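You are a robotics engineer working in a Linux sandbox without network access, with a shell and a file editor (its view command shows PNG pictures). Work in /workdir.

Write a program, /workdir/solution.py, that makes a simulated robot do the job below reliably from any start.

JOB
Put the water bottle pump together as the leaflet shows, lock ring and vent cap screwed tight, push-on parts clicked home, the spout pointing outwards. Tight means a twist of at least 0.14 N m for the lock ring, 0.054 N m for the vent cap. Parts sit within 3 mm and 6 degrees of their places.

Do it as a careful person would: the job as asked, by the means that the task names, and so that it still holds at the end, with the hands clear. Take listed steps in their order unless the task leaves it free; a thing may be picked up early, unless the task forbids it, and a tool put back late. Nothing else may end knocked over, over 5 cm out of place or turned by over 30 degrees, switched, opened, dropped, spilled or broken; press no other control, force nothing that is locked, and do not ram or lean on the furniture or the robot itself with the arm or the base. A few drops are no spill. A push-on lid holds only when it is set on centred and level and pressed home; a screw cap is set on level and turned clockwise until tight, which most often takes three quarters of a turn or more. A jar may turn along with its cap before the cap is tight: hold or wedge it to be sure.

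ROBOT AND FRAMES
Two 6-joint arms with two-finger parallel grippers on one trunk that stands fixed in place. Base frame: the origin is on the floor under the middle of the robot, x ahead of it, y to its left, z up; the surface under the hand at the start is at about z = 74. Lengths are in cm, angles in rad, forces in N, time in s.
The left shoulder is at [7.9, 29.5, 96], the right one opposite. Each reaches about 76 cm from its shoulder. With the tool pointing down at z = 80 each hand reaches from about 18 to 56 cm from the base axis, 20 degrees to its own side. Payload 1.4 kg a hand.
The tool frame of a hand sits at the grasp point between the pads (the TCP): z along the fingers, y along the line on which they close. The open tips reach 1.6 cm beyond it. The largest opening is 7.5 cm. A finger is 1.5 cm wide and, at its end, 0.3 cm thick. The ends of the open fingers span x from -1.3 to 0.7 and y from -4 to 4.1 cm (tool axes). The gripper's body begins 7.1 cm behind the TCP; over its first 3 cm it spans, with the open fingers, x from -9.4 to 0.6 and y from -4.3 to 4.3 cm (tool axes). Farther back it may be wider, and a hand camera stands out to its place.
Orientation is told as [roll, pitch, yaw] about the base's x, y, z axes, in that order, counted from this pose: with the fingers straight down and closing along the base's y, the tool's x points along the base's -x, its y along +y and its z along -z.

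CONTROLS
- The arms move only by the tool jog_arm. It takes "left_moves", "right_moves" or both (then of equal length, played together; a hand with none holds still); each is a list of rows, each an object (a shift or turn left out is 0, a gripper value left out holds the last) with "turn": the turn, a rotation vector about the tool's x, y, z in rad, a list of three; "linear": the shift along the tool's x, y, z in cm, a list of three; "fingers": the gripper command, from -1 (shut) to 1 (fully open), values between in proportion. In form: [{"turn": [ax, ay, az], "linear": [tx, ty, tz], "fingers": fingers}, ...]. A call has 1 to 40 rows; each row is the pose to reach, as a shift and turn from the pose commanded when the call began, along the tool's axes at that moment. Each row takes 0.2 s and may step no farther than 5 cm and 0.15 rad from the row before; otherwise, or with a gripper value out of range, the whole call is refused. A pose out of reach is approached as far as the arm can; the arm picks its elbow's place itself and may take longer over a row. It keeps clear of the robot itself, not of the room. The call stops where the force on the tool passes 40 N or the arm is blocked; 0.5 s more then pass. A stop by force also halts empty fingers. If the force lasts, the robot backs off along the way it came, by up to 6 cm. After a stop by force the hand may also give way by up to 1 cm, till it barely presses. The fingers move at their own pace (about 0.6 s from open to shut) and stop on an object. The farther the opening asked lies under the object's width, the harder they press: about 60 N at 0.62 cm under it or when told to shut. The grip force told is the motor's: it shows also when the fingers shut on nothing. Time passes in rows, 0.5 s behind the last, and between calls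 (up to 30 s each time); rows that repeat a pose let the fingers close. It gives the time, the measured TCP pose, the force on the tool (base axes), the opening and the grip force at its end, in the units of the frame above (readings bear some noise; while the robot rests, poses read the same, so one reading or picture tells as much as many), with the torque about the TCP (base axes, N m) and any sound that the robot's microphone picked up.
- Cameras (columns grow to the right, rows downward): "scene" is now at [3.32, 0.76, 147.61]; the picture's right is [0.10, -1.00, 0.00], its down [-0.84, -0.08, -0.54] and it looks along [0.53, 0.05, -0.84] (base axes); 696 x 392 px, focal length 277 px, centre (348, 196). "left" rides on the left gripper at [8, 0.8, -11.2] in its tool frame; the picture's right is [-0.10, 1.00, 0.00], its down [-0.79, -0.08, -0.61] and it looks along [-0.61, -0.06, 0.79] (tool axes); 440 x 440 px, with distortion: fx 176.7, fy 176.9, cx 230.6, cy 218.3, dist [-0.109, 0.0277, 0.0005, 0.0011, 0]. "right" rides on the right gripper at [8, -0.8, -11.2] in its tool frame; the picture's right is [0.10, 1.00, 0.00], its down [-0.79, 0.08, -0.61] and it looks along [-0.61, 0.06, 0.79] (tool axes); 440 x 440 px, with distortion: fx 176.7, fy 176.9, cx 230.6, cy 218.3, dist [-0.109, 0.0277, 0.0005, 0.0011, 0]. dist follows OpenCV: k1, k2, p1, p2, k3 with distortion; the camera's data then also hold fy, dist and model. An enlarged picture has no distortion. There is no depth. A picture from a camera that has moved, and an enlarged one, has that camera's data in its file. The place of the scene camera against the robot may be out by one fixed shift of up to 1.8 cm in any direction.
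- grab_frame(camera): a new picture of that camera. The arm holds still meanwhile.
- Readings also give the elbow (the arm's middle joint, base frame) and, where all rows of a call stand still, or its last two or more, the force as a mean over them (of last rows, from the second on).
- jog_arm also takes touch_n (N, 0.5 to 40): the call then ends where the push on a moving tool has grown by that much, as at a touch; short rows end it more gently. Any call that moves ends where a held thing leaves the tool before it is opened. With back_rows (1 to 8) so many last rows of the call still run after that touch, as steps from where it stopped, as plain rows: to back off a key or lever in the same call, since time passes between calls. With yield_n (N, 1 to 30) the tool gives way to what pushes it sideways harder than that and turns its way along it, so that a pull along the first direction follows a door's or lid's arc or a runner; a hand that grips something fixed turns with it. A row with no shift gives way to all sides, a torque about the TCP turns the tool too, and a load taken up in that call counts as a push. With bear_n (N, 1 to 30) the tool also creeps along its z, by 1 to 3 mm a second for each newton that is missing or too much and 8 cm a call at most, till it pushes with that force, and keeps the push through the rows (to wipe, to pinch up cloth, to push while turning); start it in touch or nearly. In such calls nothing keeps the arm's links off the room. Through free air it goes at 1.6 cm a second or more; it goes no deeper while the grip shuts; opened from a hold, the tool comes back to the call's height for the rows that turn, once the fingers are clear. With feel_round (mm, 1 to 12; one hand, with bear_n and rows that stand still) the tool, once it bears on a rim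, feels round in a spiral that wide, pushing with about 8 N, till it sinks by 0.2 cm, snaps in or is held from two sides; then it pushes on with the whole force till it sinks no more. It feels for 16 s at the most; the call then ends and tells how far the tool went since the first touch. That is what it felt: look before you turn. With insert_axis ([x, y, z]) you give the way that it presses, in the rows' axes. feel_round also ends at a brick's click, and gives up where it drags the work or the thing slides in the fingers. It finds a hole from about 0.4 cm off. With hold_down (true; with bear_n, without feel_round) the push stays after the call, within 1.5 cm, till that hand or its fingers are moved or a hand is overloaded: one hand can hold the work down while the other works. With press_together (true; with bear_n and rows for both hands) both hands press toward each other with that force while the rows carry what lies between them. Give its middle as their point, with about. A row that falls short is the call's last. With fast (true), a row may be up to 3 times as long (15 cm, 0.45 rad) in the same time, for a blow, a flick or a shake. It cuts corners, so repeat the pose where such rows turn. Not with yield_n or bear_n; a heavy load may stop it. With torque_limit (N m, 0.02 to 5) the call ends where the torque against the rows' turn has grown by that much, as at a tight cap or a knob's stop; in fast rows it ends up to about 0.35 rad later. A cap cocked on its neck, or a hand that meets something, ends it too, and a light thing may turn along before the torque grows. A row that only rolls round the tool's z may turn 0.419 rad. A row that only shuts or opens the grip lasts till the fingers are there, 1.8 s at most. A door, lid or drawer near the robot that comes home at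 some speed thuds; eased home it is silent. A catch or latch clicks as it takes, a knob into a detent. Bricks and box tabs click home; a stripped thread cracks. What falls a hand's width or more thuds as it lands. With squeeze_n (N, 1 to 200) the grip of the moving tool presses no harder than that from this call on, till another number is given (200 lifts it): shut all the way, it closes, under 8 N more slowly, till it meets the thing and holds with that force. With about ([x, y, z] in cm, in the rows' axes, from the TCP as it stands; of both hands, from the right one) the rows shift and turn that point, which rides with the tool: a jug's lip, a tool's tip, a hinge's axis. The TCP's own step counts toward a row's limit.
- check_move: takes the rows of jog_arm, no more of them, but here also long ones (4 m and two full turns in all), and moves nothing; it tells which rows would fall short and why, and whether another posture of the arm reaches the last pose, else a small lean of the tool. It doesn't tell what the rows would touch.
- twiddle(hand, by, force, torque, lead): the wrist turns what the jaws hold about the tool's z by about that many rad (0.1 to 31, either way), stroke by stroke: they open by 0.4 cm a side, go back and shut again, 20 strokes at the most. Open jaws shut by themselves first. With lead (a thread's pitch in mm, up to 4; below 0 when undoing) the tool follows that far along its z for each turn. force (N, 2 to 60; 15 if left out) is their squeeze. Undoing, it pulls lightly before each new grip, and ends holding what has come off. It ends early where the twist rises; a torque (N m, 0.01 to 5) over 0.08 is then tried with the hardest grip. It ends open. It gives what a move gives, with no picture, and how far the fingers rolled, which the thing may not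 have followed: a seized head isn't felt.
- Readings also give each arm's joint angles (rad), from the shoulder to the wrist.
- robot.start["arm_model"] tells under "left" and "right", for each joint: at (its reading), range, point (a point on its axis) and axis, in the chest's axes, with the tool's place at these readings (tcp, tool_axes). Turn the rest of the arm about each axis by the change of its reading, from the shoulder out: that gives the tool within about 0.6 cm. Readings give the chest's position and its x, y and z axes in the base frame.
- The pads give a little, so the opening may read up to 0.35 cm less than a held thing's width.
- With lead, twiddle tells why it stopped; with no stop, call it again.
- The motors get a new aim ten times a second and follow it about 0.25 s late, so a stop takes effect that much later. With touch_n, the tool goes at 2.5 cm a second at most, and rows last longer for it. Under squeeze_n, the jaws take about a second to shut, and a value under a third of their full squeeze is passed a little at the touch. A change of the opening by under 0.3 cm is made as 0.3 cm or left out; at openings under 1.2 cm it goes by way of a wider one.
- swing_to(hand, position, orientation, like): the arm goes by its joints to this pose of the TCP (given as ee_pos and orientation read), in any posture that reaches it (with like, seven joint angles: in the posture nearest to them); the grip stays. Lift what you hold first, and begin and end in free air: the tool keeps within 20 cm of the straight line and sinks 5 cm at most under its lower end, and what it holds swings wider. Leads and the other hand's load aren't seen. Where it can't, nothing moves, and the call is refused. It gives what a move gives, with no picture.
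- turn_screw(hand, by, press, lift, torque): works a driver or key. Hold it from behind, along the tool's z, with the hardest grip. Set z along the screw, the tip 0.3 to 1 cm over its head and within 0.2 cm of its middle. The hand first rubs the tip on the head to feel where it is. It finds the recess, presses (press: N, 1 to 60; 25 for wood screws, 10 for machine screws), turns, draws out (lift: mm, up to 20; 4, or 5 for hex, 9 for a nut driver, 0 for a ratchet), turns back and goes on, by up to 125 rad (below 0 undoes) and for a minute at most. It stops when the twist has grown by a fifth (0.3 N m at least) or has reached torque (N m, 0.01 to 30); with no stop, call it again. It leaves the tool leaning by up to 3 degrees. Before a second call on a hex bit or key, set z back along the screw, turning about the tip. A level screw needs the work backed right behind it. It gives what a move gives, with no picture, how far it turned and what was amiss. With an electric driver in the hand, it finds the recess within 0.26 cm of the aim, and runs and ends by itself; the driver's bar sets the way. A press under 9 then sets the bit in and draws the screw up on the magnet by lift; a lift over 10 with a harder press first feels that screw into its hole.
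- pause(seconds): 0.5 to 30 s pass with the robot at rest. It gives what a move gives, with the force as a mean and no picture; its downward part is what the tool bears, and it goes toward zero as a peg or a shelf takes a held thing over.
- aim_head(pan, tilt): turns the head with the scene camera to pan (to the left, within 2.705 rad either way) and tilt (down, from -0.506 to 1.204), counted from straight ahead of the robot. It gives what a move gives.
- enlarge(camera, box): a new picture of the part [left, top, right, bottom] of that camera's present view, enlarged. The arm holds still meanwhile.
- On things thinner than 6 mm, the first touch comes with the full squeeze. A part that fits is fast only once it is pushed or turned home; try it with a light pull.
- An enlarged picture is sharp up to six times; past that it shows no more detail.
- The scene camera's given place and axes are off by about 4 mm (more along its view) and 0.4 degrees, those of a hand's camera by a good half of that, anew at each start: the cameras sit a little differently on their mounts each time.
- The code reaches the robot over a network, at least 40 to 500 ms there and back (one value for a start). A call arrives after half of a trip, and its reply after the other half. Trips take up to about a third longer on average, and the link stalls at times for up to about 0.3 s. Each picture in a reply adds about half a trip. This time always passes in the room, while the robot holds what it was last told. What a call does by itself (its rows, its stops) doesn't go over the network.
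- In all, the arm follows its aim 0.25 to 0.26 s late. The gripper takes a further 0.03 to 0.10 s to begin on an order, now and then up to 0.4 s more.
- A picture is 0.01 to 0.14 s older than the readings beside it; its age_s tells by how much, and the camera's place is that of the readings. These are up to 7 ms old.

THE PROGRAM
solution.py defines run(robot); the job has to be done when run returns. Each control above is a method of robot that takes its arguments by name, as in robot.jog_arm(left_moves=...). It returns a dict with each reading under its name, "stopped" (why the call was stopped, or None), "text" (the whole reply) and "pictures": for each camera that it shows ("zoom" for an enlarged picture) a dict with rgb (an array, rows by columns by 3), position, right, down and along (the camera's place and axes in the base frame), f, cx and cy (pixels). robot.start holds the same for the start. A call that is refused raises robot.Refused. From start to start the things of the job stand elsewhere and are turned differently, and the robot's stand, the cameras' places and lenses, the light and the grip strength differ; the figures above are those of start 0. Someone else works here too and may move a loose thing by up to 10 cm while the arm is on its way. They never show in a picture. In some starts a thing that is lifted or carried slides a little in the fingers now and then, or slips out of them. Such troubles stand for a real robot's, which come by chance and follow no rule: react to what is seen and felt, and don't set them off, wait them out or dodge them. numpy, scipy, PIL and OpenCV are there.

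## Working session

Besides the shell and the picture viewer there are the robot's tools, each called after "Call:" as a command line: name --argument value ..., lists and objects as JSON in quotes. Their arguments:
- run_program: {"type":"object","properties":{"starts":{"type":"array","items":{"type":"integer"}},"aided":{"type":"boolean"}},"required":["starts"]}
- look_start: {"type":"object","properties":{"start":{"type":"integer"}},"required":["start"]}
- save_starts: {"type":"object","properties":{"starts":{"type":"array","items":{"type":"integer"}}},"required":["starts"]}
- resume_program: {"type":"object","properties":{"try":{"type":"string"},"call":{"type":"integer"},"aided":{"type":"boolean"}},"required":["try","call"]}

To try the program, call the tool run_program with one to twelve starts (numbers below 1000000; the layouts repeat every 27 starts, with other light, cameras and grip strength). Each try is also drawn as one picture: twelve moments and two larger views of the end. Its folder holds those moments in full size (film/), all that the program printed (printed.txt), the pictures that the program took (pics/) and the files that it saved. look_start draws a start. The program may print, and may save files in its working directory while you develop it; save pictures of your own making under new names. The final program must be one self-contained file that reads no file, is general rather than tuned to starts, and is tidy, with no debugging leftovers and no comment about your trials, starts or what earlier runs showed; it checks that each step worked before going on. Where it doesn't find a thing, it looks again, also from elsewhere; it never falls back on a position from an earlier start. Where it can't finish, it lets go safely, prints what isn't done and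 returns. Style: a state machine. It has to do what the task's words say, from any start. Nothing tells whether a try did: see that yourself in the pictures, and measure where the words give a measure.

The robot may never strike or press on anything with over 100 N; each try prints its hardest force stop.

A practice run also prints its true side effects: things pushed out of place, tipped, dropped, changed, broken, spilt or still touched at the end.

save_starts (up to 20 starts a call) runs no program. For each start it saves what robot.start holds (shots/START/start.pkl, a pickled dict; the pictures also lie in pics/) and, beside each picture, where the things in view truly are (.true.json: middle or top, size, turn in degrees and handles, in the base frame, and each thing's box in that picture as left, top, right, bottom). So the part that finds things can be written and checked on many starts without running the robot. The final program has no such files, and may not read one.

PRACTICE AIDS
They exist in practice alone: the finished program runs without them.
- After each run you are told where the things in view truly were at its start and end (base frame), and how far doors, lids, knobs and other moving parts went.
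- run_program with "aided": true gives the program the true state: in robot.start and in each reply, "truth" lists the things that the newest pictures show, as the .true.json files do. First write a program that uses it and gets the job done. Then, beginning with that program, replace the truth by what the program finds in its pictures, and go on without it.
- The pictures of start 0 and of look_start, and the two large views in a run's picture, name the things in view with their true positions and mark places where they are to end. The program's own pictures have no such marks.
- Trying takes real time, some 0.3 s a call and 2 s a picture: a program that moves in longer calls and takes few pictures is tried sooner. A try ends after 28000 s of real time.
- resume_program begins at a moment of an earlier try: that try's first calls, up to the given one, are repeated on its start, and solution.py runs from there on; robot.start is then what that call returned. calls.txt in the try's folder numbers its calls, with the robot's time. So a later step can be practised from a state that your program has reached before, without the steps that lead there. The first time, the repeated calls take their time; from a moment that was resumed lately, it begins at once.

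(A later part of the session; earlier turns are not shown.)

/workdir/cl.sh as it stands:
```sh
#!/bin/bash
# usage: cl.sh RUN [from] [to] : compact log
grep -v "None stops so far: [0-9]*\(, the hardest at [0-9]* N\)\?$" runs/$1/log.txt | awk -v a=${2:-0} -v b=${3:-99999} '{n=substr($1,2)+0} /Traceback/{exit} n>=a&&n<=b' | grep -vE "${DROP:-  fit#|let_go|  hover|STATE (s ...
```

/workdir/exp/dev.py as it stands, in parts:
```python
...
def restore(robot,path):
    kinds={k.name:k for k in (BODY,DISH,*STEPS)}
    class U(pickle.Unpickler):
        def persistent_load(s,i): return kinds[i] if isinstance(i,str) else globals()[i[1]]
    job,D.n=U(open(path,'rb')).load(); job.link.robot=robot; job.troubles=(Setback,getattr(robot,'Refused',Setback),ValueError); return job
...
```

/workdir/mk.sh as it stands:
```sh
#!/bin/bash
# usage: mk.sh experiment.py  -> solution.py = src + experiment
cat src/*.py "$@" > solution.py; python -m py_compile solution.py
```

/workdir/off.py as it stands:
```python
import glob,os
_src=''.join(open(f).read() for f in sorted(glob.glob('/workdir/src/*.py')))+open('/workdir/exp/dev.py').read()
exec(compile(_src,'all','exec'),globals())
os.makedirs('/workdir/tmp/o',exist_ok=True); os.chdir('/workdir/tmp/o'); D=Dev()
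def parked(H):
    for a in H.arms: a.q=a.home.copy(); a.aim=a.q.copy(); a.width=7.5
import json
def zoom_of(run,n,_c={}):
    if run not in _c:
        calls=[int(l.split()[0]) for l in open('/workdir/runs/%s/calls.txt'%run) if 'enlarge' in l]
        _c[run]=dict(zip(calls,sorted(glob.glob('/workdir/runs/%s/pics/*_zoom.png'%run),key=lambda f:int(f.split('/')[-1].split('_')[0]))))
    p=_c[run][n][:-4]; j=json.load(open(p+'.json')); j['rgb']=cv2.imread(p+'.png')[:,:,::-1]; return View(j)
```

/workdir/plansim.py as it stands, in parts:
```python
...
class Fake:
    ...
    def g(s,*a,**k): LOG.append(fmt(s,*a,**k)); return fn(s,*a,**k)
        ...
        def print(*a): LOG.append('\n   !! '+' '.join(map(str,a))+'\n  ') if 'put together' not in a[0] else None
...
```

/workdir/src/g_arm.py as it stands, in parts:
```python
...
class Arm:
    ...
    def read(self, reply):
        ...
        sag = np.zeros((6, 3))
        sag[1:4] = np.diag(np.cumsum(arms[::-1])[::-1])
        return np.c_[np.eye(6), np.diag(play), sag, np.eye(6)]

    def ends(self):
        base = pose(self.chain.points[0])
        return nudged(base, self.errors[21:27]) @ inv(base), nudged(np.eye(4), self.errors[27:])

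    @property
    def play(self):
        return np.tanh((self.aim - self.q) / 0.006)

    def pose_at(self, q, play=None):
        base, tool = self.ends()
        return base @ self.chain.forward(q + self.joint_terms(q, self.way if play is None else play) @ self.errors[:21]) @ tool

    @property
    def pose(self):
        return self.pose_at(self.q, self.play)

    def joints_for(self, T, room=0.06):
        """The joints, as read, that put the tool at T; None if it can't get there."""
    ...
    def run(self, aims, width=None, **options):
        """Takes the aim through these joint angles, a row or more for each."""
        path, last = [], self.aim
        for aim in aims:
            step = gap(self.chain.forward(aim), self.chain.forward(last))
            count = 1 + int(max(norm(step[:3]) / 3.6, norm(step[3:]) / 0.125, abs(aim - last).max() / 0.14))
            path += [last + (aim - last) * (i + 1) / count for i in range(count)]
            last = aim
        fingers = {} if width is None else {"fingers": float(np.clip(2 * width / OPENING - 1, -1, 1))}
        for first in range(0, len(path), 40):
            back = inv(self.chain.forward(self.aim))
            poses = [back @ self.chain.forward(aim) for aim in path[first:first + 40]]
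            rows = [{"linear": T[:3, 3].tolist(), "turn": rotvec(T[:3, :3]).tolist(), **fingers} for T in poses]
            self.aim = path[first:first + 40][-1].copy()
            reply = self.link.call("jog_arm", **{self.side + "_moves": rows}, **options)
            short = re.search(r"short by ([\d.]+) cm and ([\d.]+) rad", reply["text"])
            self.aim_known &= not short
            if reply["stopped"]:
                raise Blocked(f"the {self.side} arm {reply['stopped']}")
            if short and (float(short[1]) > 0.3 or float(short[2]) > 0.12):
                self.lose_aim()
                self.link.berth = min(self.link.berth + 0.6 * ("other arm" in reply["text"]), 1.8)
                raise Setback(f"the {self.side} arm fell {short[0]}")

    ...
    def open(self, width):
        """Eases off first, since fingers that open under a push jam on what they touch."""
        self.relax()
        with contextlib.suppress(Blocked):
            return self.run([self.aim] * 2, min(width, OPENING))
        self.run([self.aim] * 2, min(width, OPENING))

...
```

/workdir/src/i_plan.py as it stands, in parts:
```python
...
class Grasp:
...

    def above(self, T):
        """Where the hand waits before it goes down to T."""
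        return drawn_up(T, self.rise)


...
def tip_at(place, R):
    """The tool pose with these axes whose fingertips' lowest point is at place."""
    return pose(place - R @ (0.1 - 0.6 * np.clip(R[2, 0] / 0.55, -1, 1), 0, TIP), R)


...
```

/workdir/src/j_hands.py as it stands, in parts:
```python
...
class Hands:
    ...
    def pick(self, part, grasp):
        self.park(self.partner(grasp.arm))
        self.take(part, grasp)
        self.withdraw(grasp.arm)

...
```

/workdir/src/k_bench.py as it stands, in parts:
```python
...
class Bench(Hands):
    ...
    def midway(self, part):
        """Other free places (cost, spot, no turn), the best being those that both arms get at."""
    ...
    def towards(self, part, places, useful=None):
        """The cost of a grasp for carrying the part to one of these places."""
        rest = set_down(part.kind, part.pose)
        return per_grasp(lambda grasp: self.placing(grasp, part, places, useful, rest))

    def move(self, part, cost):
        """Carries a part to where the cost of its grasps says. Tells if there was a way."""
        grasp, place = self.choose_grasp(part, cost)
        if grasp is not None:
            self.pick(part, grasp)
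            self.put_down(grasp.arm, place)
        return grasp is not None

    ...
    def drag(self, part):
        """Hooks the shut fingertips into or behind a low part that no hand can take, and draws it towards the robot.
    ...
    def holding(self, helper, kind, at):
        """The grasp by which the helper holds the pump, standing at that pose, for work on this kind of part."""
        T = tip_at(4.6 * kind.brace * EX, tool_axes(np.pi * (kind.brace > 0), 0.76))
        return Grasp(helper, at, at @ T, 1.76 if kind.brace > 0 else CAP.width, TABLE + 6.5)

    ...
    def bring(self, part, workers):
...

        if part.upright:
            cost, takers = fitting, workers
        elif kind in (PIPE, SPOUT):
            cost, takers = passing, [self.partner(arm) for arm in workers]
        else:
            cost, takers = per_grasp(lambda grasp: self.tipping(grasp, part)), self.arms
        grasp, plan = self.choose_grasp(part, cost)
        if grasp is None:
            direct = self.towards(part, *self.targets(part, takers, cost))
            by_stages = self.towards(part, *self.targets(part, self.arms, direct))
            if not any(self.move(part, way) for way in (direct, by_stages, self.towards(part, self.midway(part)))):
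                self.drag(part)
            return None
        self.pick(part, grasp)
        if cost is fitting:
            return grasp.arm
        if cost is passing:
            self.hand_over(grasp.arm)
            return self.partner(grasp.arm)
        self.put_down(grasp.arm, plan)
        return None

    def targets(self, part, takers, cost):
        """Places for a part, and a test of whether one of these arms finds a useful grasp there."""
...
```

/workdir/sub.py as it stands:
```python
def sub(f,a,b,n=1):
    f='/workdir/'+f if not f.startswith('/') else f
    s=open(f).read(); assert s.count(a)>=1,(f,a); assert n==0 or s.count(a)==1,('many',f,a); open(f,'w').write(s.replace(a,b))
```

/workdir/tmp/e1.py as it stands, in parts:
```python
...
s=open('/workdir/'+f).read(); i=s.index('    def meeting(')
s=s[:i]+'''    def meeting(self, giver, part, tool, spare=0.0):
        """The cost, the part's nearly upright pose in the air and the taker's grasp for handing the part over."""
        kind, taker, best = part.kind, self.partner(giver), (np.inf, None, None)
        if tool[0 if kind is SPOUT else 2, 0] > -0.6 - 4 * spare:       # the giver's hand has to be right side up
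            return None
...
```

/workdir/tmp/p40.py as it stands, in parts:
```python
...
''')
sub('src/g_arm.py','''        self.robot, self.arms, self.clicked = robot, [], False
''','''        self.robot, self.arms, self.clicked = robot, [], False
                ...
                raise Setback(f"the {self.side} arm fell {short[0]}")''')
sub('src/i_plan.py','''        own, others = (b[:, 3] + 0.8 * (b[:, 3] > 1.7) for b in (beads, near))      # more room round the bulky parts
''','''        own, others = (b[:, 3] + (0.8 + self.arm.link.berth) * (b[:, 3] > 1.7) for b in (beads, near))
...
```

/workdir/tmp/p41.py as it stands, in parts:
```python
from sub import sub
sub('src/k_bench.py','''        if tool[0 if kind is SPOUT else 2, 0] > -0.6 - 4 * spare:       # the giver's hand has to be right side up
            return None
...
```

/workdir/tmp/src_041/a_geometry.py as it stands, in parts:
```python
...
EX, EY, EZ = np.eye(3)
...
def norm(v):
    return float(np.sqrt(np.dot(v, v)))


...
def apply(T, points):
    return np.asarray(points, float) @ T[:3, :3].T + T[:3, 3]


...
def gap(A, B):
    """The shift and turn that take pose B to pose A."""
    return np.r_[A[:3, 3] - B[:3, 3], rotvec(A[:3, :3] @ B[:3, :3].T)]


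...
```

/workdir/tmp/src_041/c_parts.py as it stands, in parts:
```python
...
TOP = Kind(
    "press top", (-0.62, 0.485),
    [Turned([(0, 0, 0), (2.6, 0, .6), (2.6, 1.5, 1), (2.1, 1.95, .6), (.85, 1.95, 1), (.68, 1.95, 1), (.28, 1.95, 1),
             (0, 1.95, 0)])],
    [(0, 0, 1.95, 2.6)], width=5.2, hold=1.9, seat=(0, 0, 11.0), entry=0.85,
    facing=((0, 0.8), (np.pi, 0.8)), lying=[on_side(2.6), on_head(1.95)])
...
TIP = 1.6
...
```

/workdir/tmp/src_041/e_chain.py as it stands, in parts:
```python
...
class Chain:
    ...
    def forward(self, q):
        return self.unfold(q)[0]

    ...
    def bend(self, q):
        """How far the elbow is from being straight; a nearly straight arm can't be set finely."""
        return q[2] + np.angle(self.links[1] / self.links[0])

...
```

View /workdir/tmp/m.png

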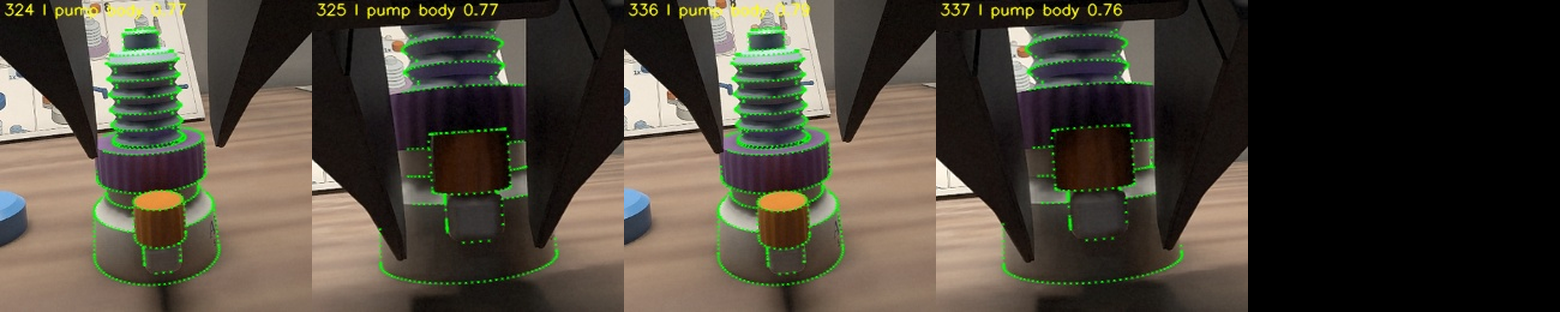

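```bash
cd /workdir && cat > tmp/p.py <<'E'
from sub import sub
sub('src/k_bench.py','''        T = tip_at(4.6 * kind.brace * EX, tool_axes''','''        T = tip_at(np.array([4.6 * kind.brace, 0, 0.15]), tool_axes''')
sub('src/g_arm.py','''            step = gap(self.chain.forward(aim), self.chain.forward(last))
            count = 1 + int(max(norm(step[:3]) / 3.6, norm(step[3:]) / 0.125, abs(aim - last).max() / 0.14))
''','''            marks = [self.chain.forward(q) for q in np.linspace(last, aim, 2 + int(abs(aim - last).max() / 0.2))]
            steps = (len(marks) - 1) * np.array([gap(b, a) for a, b in zip(marks, marks[1:])])
            count = 1 + int(max(abs(aim - last).max() / 0.14, *(max(norm(s[:3]) / 4, norm(s[3:]) / 0.13) for s in steps)))
''')
E
PYTHONPATH=.:$PYTHONPATH python tmp/p.py; grep -h TROUBLE runs/047_start*/log.txt runs/04[0-6]_start*/log.txt | sed -E 's/^\[[0-9 ]+\] //' | cut -c1-130 | sed -E 's/[0-9.]+/N/g' | sort | uniq -c | sort -rn | head -40
```

```text
      8 TROUBLE Setback('the pump body is nowhere to be seen') survey
      8 TROUBLE Setback('nowhere to put the riser pipe') put_away < recover
      7     if DNtroublesNcount(DNtroubles[-N])>TROUBLES: raise TooLong()
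      5 TROUBLE Setback('no way to bring the valve cage') bring < fetch
      5 TROUBLE Setback("the spout can't be seen in the hand") look < land < engage < set_on < fit
      4 TROUBLE Setback('no way to bring the spout') drag < bring < fetch
      3 TROUBLE Blocked('the right arm stopped in row N (right hand): the held thing left the tool; the commanded pose is now the measured
      3 TROUBLE Blocked('the left arm stopped in row N (left hand): the force on the tool passed its limit at N N (the readings are from 
      2 TROUBLE Setback('nowhere to put the riser pipe') bring < fetch
      2 TROUBLE Setback("the right arm can't be set there") hover < hover_ < reach < take < pick < bring < fetch
      2 TROUBLE Lost('the seal ring is not where it was') reach < take < pick < bring < fetch
      1 TROUBLE Setback('the spout is nowhere to be seen') survey
      1 TROUBLE Setback('the lock ring catches on the bellows') hook < set_on < fit
      1 TROUBLE Setback("the riser pipe can't be handed over as it is held") hand_over < bring < fetch
      1 TROUBLE Setback("the left arm doesn't go where it is sent") hover < hover_ < reach < take < pick < bring < fetch
      1 TROUBLE Refused('row N steps farther than a row can; nothing moved') _answer < call < call < call < run < follow < travel < hand_
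      1 TROUBLE Lost('the valve cage is not where it was') reach < take < pick < move < <genexpr> < bring < fetch
      1 TROUBLE Lost('the spout is not where it was') check
      1 TROUBLE Lost('the riser pipe is not where it was') reach < take < pick < bring < fetch
      1 TROUBLE Lost('the pump body is not where it was') reach < take < pick < move < station < fetch
      1 TROUBLE Lost('the pump body is not where it was') reach < hold < set_on < fit
```

```bash
cd /workdir && for r in 047_start39 047_start48; do grep -n TROUBLE runs/$r/log.txt | cut -c1-170; done; DROP='let_go|station|fit#' W=170 ./cl.sh 047_start39 1030 1130 | head -70
```

```text
247:[247 326] TROUBLE Blocked('the right arm stopped in row 6 (right hand): the held thing left the tool; the commanded pose is now the measured one') run < follow < slid
653:[907 1688] TROUBLE Setback("the spout can't be seen in the hand") look < land < engage < set_on < fit
688:[958 1765] TROUBLE Setback("the spout can't be seen in the hand") look < land < engage < set_on < fit
756:[1056 1914] TROUBLE Setback("the right arm can't be set there") hover < hover_ < reach < take < pick < bring < fetch
766:[1065 1925] TROUBLE Setback("the right arm can't be set there") hover < hover_ < reach < take < pick < bring < fetch
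172:[190 286] TROUBLE Setback("the left arm doesn't go where it is sent") hover < hover_ < reach < take < pick < bring < fetch
1032 REPLY jog_arm None heard: snap
1033 pushed: beside 0.05 above -0.02 tilt 0.005
1033 leave right
1035 STATE check spout
1040 inspect right spout -> True
1040 off seat 0.02 0.02 0.014 clicked True
1040 STATE advance spout
1045 STATE survey press top
1050 STATE fetch press top
1050 take press top right 0.20
1056 TROUBLE Setback("the right arm can't be set there") hover < hover_ < reach < take < pick < bring < fetch
1056 STATE recover press top
1058 STATE survey press top
1062 STATE fetch press top
1062 take press top right 0.20
1065 TROUBLE Setback("the right arm can't be set there") hover < hover_ < reach < take < pick < bring < fetch
1065 STATE recover press top
1067 STATE survey press top
1071 search press top     -> True
1071 STATE fetch press top
1071 take press top right 0.20
1075 hover r 1 calls; miss [-0.22  0.03  0.08] [0.2 0.2 0.2] up 22 lag [ 6 -2 21 -7 11  4]
1078 hover r 2 calls; miss [ 0.04 -0.12 -0.01] [ 0.2 -0.2 -0.4] up 21 lag [ 3  9  4 -9 11  4]
1079 descend [-0.01  0.16 -0.37 -0.24  0.29  0.51] F [-12.  -4.  -0.   5.   0.   4.]
1081 STATE fit press top
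1082 engage right 
1082 land right 
1091 hover r 6 calls; miss [ 0.02 -0.08  0.01] [-0.  -0.  -0.1] up 32 lag [ 4 17  3 -6  9  5]
1096 hover r 1 calls; miss [-0.   -0.06  0.01] [-0.2  0.1 -0.1] up 30 lag [ 4 17  3 -5 10  7]
1098 hover r 0 calls; miss [ 0.01 -0.07  0.01] [-0.2  0.1 -0. ] up 30 lag [ 4 17  3 -5 10  7]
1099 descend [-0.02  0.06  0.03  0.18 -0.02 -0.  ] F [-3. -3.  1.  0.  4.  2.]
1103 lowered to 0.25: beside 0.19 above 0.33 tilt 0.003 F [-3. -1.  2.]
1104 push right 
1107 REPLY jog_arm None heard: snap
1108 pushed: beside 0.15 above 0.04 tilt 0.007
1108 leave right
1110 STATE check press top
1115 inspect right press top -> True
1115 off seat 0.08 0.06 0.002 clicked True
1115 STATE advance press top
1117 STATE finish 
1117 s
```

```bash
cd /workdir && cat > tmp/t.py <<'E'
exec(open('/workdir/off.py').read())
import sys
H=restore(None,'/workdir/runs/047_start39/cp/1050_fetch.pkl'); print(H.parts[TOP].pose[:3,3])
for run,side,a,b in (('047_start39',1,1050,1080),('047_start48',0,180,192)):
  rec=pickle.load(open('/workdir/runs/%s/rec.pkl'%run,'rb'))
  for n,name,k,r,st in rec:
    if a<=n<=b:
        aim,q,T=st[side]; print(n,name,'tip',apply(T,TIP*EZ),'F',r[('left','right')[side]+'_ft_force'],'q',q,'bend %.2f'%H.arms[side].chain.bend(q),'lag',((aim-q)*1000).round(), r['stopped'], re.findall('short by.*',r['text']))
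E
python tmp/t.py; DROP='let_go|station' W=170 ./cl.sh 047_start39 1050 1066; DROP='let_go|station' W=170 ./cl.sh 047_start48 178 192
```

```text
[ 58.79 -17.31  74.01]
1051 jog_arm tip [ 59.19 -16.58  77.79] F [-14.1, -2.5, -1.3] q [0.23 1.27 0.53 1.09 1.51 0.01] bend 0.29 lag [  2.  22. -33.  18. -12.   2.] None []
1053 jog_arm tip [ 59.18 -17.22  75.79] F [-4.2, -0.7, 0.6] q [ 0.22  1.36  0.44  1.13  1.52 -0.01] bend 0.20 lag [ -3.  41. -55.  41.  13. -16.] None []
1054 jog_arm tip [ 60.06 -16.89  74.62] F [-0.4, 0.2, 1.0] q [ 0.23  1.39  0.41  1.09  1.52 -0.01] bend 0.17 lag [ 4. -7. 22. -0. 11. -6.] None []
1055 jog_arm tip [ 59.52 -16.97  74.89] F [-8.7, -2.6, -0.2] q [ 0.23  1.38  0.43  1.11  1.52 -0.01] bend 0.19 lag [ 3.  8. -4.  6. 10. -5.] None []
1056 jog_arm tip [ 60.08 -16.79  75.88] F [-8.4, -2.6, 1.4] q [ 0.23  1.39  0.37  1.13  1.53 -0.01] bend 0.13 lag [  2. -13.  52. -15.  10.  -5.] None []
1057 jog_arm tip [ 59.57 -16.77  76.85] F [3.8, 0.0, -3.6] q [ 0.23  1.38  0.35  1.18  1.52 -0.01] bend 0.11 lag [  5. -62.  18.  11.  11.  15.] None []
1058 jog_arm tip [ 30.91 -39.44 102.09] F [4.0, 0.2, 4.7] q [-0.36 -0.17  1.74  1.23  1.57 -0.  ] bend 1.50 lag [ -0. -13.  21.  -8.  16.  16.] None []
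1063 jog_arm tip [ 60.05 -16.56  79.08] F [-13.3, -2.7, 0.8] q [0.23 1.29 0.46 1.12 1.51 0.01] bend 0.22 lag [  2.  10.  23.   6. -12.  10.] None []
1065 jog_arm tip [ 59.2  -17.03  76.02] F [-6.2, -1.2, 0.8] q [ 0.22  1.39  0.35  1.17  1.52 -0.02] bend 0.11 lag [ -5. -24.  76. -28.  16. -14.] None []
1066 jog_arm tip [ 58.62 -17.05  76.96] F [1.3, -0.3, -4.3] q [ 0.23  1.39  0.31  1.24  1.52 -0.01] bend 0.07 lag [  5. -48.  -5.  17.  17.  14.] None []
1067 jog_arm tip [ 31.36 -39.4  101.99] F [4.0, -1.4, 4.7] q [-0.35 -0.17  1.75  1.21  1.57  0.  ] bend 1.51 lag [ -3. -11.  12. -22.  20.  13.] None []
1072 jog_arm tip [ 58.41 -16.48  78.11] F [-10.3, -2.7, 0.8] q [0.23 1.27 0.52 1.13 1.52 0.01] bend 0.28 lag [ -3.  19. -28.  -6. -15.   5.] None []
1074 jog_arm tip [ 58.85 -16.92  76.28] F [-13.5, -2.4, 1.1] q [0.23 1.32 0.5  1.1  1.53 0.01] bend 0.26 lag [ -7.  35. -39. -11.  14.   5.] None []
1075 jog_arm tip [ 59.72 -17.15  75.35] F [1.4, -1.0, 0.0] q [0.22 1.35 0.47 1.07 1.53 0.01] bend 0.23 lag [ 6. -2. 21. -7. 11.  4.] None []
1077 jog_arm tip [ 59.39 -16.87  75.75] F [-0.5, -0.3, 1.6] q [0.23 1.33 0.5  1.08 1.53 0.01] bend 0.26 lag [ 2. 19. -7.  1. 11.  4.] None []
1078 jog_arm tip [ 59.48 -17.01  75.49] F [3.5, 0.3, 1.4] q [0.23 1.34 0.49 1.07 1.53 0.01] bend 0.25 lag [ 3.  9.  4. -9. 11.  4.] None []
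1079 jog_arm tip [ 59.08 -17.07  74.  ] F [-12.1, -3.9, -0.3] q [0.23 1.38 0.47 1.08 1.53 0.01] bend 0.23 lag [  3.  10.  19. -10.  11.   5.] None []
1080 jog_arm tip [ 59.34 -16.96  74.06] F [-10.3, -2.9, 1.9] q [0.23 1.38 0.47 1.07 1.53 0.01] bend 0.23 lag [ 2.  8. 24. -4. 11.  3.] None []
180 jog_arm tip [53.32  8.   78.38] F [-14.8, 5.3, -0.3] q [0.35 1.22 0.62 1.31 1.54 1.7 ] bend 0.38 lag [   1.   74. -129.   71.  -13.   40.] None []
182 jog_arm tip [54.37  8.02 77.28] F [-7.1, 2.0, 2.0] q [0.34 1.26 0.59 1.28 1.55 1.73] bend 0.35 lag [ -5.  51. -45.  -8.  20.  13.] None []
183 jog_arm tip [55.27  7.74 76.99] F [-10.6, 3.6, 0.1] q [0.34 1.26 0.6  1.23 1.55 1.73] bend 0.36 lag [  5.  26. -12.   7.   9.   8.] None []
185 jog_arm tip [54.83  7.77 76.54] F [6.2, -2.3, 1.0] q [0.35 1.26 0.61 1.23 1.55 1.73] bend 0.37 lag [  3.  24. -20.   8.   9.   8.] None []
186 jog_arm tip [54.57  7.87 77.39] F [-5.3, 2.1, 1.4] q [0.35 1.23 0.65 1.23 1.55 1.73] bend 0.41 lag [  4.  55. -47.  13.   9.   7.] None []
187 jog_arm tip [54.77  7.93 76.98] F [-3.1, 1.1, 1.5] q [0.34 1.23 0.67 1.2  1.55 1.73] bend 0.43 lag [  5.  30. -24.   4.  10.   6.] None []
188 jog_arm tip [54.8   8.02 76.67] F [3.7, 0.0, 2.2] q [0.34 1.23 0.68 1.19 1.55 1.73] bend 0.44 lag [  7.  28. -16.   2.  10.   7.] None []
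189 jog_arm tip [54.86  7.91 76.09] F [-9.7, 4.3, 1.0] q [0.34 1.23 0.7  1.17 1.55 1.73] bend 0.46 lag [  6.  25. -24.  17.   9.   7.] None []
190 jog_arm tip [53.85  8.35 75.43] F [-10.3, 3.6, 1.6] q [0.34 1.21 0.76 1.16 1.55 1.73] bend 0.52 lag [  5.  43. -65.  18.   9.   7.] None []
191 jog_arm tip [53.64  8.33 77.51] F [-0.8, -0.1, -3.6] q [0.34 1.19 0.71 1.23 1.55 1.73] bend 0.47 lag [  4. -37. -13.  23.   8.   7.] None []
192 swing_to tip [53.41  8.43 77.47] F [-1.8, 0.9, -0.7] q [0.34 1.19 0.71 1.24 1.55 1.73] bend 0.47 lag [ 1. -1. -3. -4.  1. -1.] None []
1050 fit#340 s press top 0.83 185 [-0.01 -0.    0.01] [-0.1 -0.1 -0.1]
1050 STATE fetch press top
1050 take press top right 0.20
1052 fit#341 r press top 0.78 429 [0.21 0.01 0.17] [ 0.3 -0.6  2.9]
1056 TROUBLE Setback("the right arm can't be set there") hover < hover_ < reach < take < pick < bring < fetch
1056 STATE recover press top
1058 STATE survey press top
1060 fit#342 s pump body 0.76 785 [ 0.01 -0.02 -0.04] [-0.3  0.2 -0. ]
1061 fit#343 s dish 0.71 120 [-0.02 -0.    0.03] [ 0.  -0.2  0.4]
1062 fit#344 s press top 0.83 185 [-0.24 -0.01  0.01] [-0.1 -0.1 -0.2]
1062 STATE fetch press top
1062 take press top right 0.20
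1064 fit#345 r press top 0.81 422 [ 0.19 -0.05  0.12] [ 0.2 -0.5  2.2]
1065 TROUBLE Setback("the right arm can't be set there") hover < hover_ < reach < take < pick < bring < fetch
1065 STATE recover press top
178 fit#93 s vent cap 0.93 47 [ 0.02 -0.01 -0.03] [ 0. -0.  0.]
178 fit#94 s press top 0.86 193 [-0.02  0.    0.03] [-0.1 -0.2  0.1]
179 fit#95 s spout 0.76 162 [ 0.13 -0.03 -0.25] [0.3 0.3 0.3]
179 fit#96 s bellows 0.80 332 [-0.04 -0.    0.06] [-0.1 -0.1  0.1]
179 fit#97 s riser pipe 0.75 117 [ 0.04  0.   -0.08] [-0.2  0.2 -0.2]
179 STATE fetch valve cage
179 take valve cage left 0.00
181 fit#98 l valve cage 0.70 315 [ 0.07 -0.05 -0.02] [ 0.3  0.1 -0.7]
183 hover l 1 calls; miss [-0.22  0.09  0.1 ] [0.1 0.5 0. ] up 31 lag [  5  26 -12   7   9   8]
184 fit#99 l valve cage 0.69 360 [ 0.04 -0.12 -0.04] [0.2 0.1 0.1]
190 TROUBLE Setback("the left arm doesn't go where it is sent") hover < hover_ < reach < take < pick < bring < fetch
190 STATE recover valve cage
```

```bash
cd /workdir && cat > tmp/p.py <<'E'
from sub import sub
sub('src/k_bench.py','''        if grasp is None:
            direct = self.towards(part, *self.targets(part, takers, cost))
            by_stages = self.towards(part, *self.targets(part, self.arms, direct))
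            if not any(self.move(part, way) for way in (direct, by_stages, self.towards(part, self.midway(part)))):
                self.drag(part)
            return None
        self.pick(part, grasp)
''','''        direct = self.towards(part, *self.targets(part, takers, cost))
        if grasp is None:
            by_stages = self.towards(part, *self.targets(part, self.arms, direct))
            if not any(self.move(part, way) for way in (direct, by_stages, self.towards(part, self.midway(part)))):
                self.drag(part)
            return None
        bend = max(grasp.bend + 0.15, 0.5)      # a stretched arm is hard to set finely
        if grasp.bend < (0.55 if self.whim else 0.33) and self.move(part, lambda g: direct(g) if g.bend > bend else None):
            return None
        self.pick(part, grasp)
''')
sub('src/i_plan.py','''    def above(self, T):
''','''    @property
    def bend(self):
        return self.arm.chain.bend(self.arm.joints_for(self.rest @ self.tool))

    def above(self, T):
''')
E
PYTHONPATH=.:$PYTHONPATH python tmp/p.py; cat pt.sh; cat plansim.py | head -80; cat exp/e32.py
```

```text
#!/bin/bash
# tail view of ps.sh: only what follows the Nth fitted part
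./ps.sh $1 > /dev/null; cat tmp/ps_a$1.txt tmp/ps_b$1.txt | grep -v '^ *$' | uniq | awk -v n=${2:-6} -F'|' '/^[0-9]+ body/{split($1,a,": "); s=a[1]":"; for(i=n+1;i<=NF;i++) s=s $i "|"; print s; next}{print}' | cut -c1-330
import glob,sys,json,pickle,time,traceback
exec(compile(''.join(open(f).read() for f in sorted(glob.glob('/workdir/src/*.py'))),'all','exec'),globals())
np.set_printoptions(precision=2,suppress=True,linewidth=200)
cv2.setNumThreads(1)
class Fake:
    class Refused(Exception): pass
    def __init__(s,n): s.start=pickle.load(open('/workdir/shots/%d/start.pkl'%n,'rb'))
    def aim_head(s,**k): return {}
    def grab_frame(s,camera): return s.start
    def enlarge(s,camera,box): return {'pictures':{'zoom':s.start['pictures']['scene']}}
LOG=[]
def follow(s,path,width=None,strains=None,**o):
    s.q=np.array(path[-1]); s.aim=s.q+s.way*.02
    if width is not None: s.width=width; s.grip_force=0
Arm.follow=follow
Arm.hover=lambda s,*a,**k: False
def descend(s,T,point):
    q=s.joints_for(T,0.0)
    if q is None: raise Setback('descend out of reach')
    follow(s,[q])
Arm.descend=descend
Arm.sink=lambda s,T,p,d: follow(s,[s.joints_for(lifted(s.pose,-d),-1)])
def bear(s,p,f): s.link.clicked|=f>15
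Arm.bear=bear
def relax(s,width=None):
    s.strain=np.zeros(6)
    if width: s.width=width; s.grip_force=0
Arm.relax=relax
Arm.rub=lambda *a: None
def open_(s,w): s.width=min(w,OPENING); s.grip_force=0
Arm.open=open_
def shut(s,f): s.width=s.load and s.width or s.expect; s.grip_force=20
Arm.shut=shut
_reach=Hands.reach
def reach(s,part,g): g.arm.expect=g.width; _reach(s,part,g)
Hands.reach=reach
Sight.look=lambda *a,**k: True
Sight.find=lambda s: None
def hook(s,arm,place): s.land(arm,lambda: lifted(s.body.pose@place,3))
Fitter.hook=hook
_stroke=Fitter.stroke
def stroke(s,arm,part,lean,a,b,grip):
    t=s.turned; _stroke(s,arm,part,lean,a,b,grip); s.turned=t+6 if grip else 0
    return float(s.turned>THREAD_TURN)
Fitter.stroke=stroke
def note(name,fmt):
    fn=getattr(Job,name)
    def g(s,*a,**k): LOG.append(fmt(s,*a,**k)); return fn(s,*a,**k)
    setattr(Job,name,g)
short=lambda k:k.name.split()[-1] if k is not SEAL else 'seal'
note('take',lambda s,p,g:'%s:%s%s'%(short(p.kind),g.arm.side[0].upper(),'(%.1f)'%g.slant if g.slant else ''))
note('put_down',lambda s,a,T:'->(%d,%d,%d)'%(*T[:2,3],np.degrees(azimuth(T[:3,0]))))
_drag=Job.drag
def drag(s,p):
    T=p.pose; f=p.forget; p.forget=lambda: None; _drag(s,p); del p.forget
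    a=min(s.arms,key=lambda a:norm(a.pose[:3,3]-p.middle)); LOG.append('drag%s'%a.side[0]); p.rest(pose(-8*unit((p.middle-a.chain.points[0])*(1,1,0)))@T)
Job.drag=drag
note('advance',lambda s:'|')
_screw=Job.screw
def screw(s,arm,part): LOG.append('span%.1f'%np.ptp(s.turning(arm,part.kind,s.body.pose)[2])); return _screw(s,arm,part)
Job.screw=screw
def build(n,seed=0):
    rng=np.random.default_rng(n+1000*seed); J=Job(Fake(n)); T={}
    for c in ('scene','left','right'):
        for t in json.load(open('/workdir/shots/%d/pics/000_%s.true.json'%(n,c)))['things']: T[t['name']]=t
    view=J.sight.survey()
    for k,p in J.parts.items():
        if k is BALL: continue
        t=T.get('small dish',T.get('valve ball')) if k is DISH else T[k.name]; c=np.array(t['centre']); yaw=np.radians(t['yaw'])
        if k is PIPE:
            f=J.sight.identify(view,p,c,J.sight.screens(J.sight.head))
            R=set_down(k,f.T)[:3,:3] if f.score>.5 and abs(f.T[2,2])<.5 and not seed else rot(rng.uniform(0,6.3)*EZ)@k.lying[0][:3,:3]; z=k.lying[0][2,3]
        elif k is SPOUT: L=k.lying[rng.integers(2)]; R=rot(yaw*EZ)@L[:3,:3]; z=L[2,3]
        else: R=rot(yaw*EZ); z=0
        p.rest(pose((*(c-R@k.middle)[:2],TABLE+z),R))
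    J.sight.table.account_for(view,[p for p in J.parts.values() if p.parent is None])
    for a in J.arms: follow(a,[a.home],OPENING)
    J.uncalibrated=[]
    return J
def shove(J,p,rng):
def main(robot):
    H=restore(robot,'/workdir/runs/045_start13/cp/48_fetch.pkl'); D.job=H
    del H.todo[1:]; H.visits=PATIENCE-7
    H.work(H.fetch)
```

```bash
cd /workdir && (time timeout 500 python plansim.py 0 12 21 13) 2>&1 | cut -c1-420; awk 'length>120{print FILENAME":"FNR": "length}' src/*.py; nproc
```

```text
12 body(37,-14) 39s DONE: seal:R(0.6) ->(38,-36,-34) seal:R | ball:R(0.8) | cage:L(0.4) ->(36,4,77) cage:R | body:R ->(40,-22,88) bellows:R | ring:L ->(38,-2,-35) ring:R span0.8 | cap:L ->(36,-2,129) cap:R span0.9 | body:R ->(42,-8,-46) pipe:R ->(37,9,147) pipe:L(0.2) pipe:R | spout:R(0.8) ->(35,16,-66) spout:L(0.2) spout:R | top:R(0.4) ->(38,-36,62) top:R |
21 body(60,31) 44s DONE: body:L(0.4) ->(48,31,29) seal:L | ball:L | cage:L(0.4) ->(36,-2,-115) cage:L | body:L ->(34,18,-85) bellows:L(0.2) | ring:L span0.6 | cap:R ->(36,0,-132) cap:L span0.8 | body:L ->(40,5,46) pipe:L ->(45,-3,-146) pipe:R(0.2) pipe:L | spout:R(0.2) spout:L | top:L(0.8) ->(38,36,-101) top:L |
13 body(35,4) 53s DONE: dragl seal:L(0.8) ->(36,-18,103) seal:R | ball:L | cage:R(0.4) ->(38,-36,-84) cage:R | body:L ->(48,16,-98) bellows:R(0.8) ->(30,-4,-7) bellows:L | ring:R ->(30,-4,-79) ring:L span0.8 | cap:R(0.4) ->(30,-4,82) cap:L span0.9 | body:L ->(36,-3,-48) pipe:R(0.7) ->(42,14,114) pipe:L pipe:R | spout:R(0.5) ->(40,11,-25) spout:L spout:R | top:R |

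real	2m20.249s
user	2m18.250s
sys	0m0.147s
src/g_arm.py:99: 127
src/g_arm.py:156: 122
src/g_arm.py:324: 122
src/h_sight.py:12: 121
src/h_sight.py:60: 124
src/h_sight.py:130: 121
src/h_sight.py:242: 121
src/h_sight.py:299: 127
src/h_sight.py:303: 127
src/j_hands.py:89: 123
src/k_bench.py:19: 122
src/k_bench.py:140: 122
src/k_bench.py:209: 122
src/k_bench.py:235: 122
src/k_bench.py:302: 122
src/k_bench.py:327: 130
src/l_fit.py:23: 121
src/l_fit.py:139: 121
src/l_fit.py:150: 125
src/l_fit.py:241: 121
2
```

```bash
cd /workdir && ./mk.sh exp/dev.py && python -c "import ast;ast.parse(open('solution.py').read())" && cp -r src tmp/src_048; df -h /workdir | tail -1
```

```text
/dev/vda        252G   12G   70G  15% /
```

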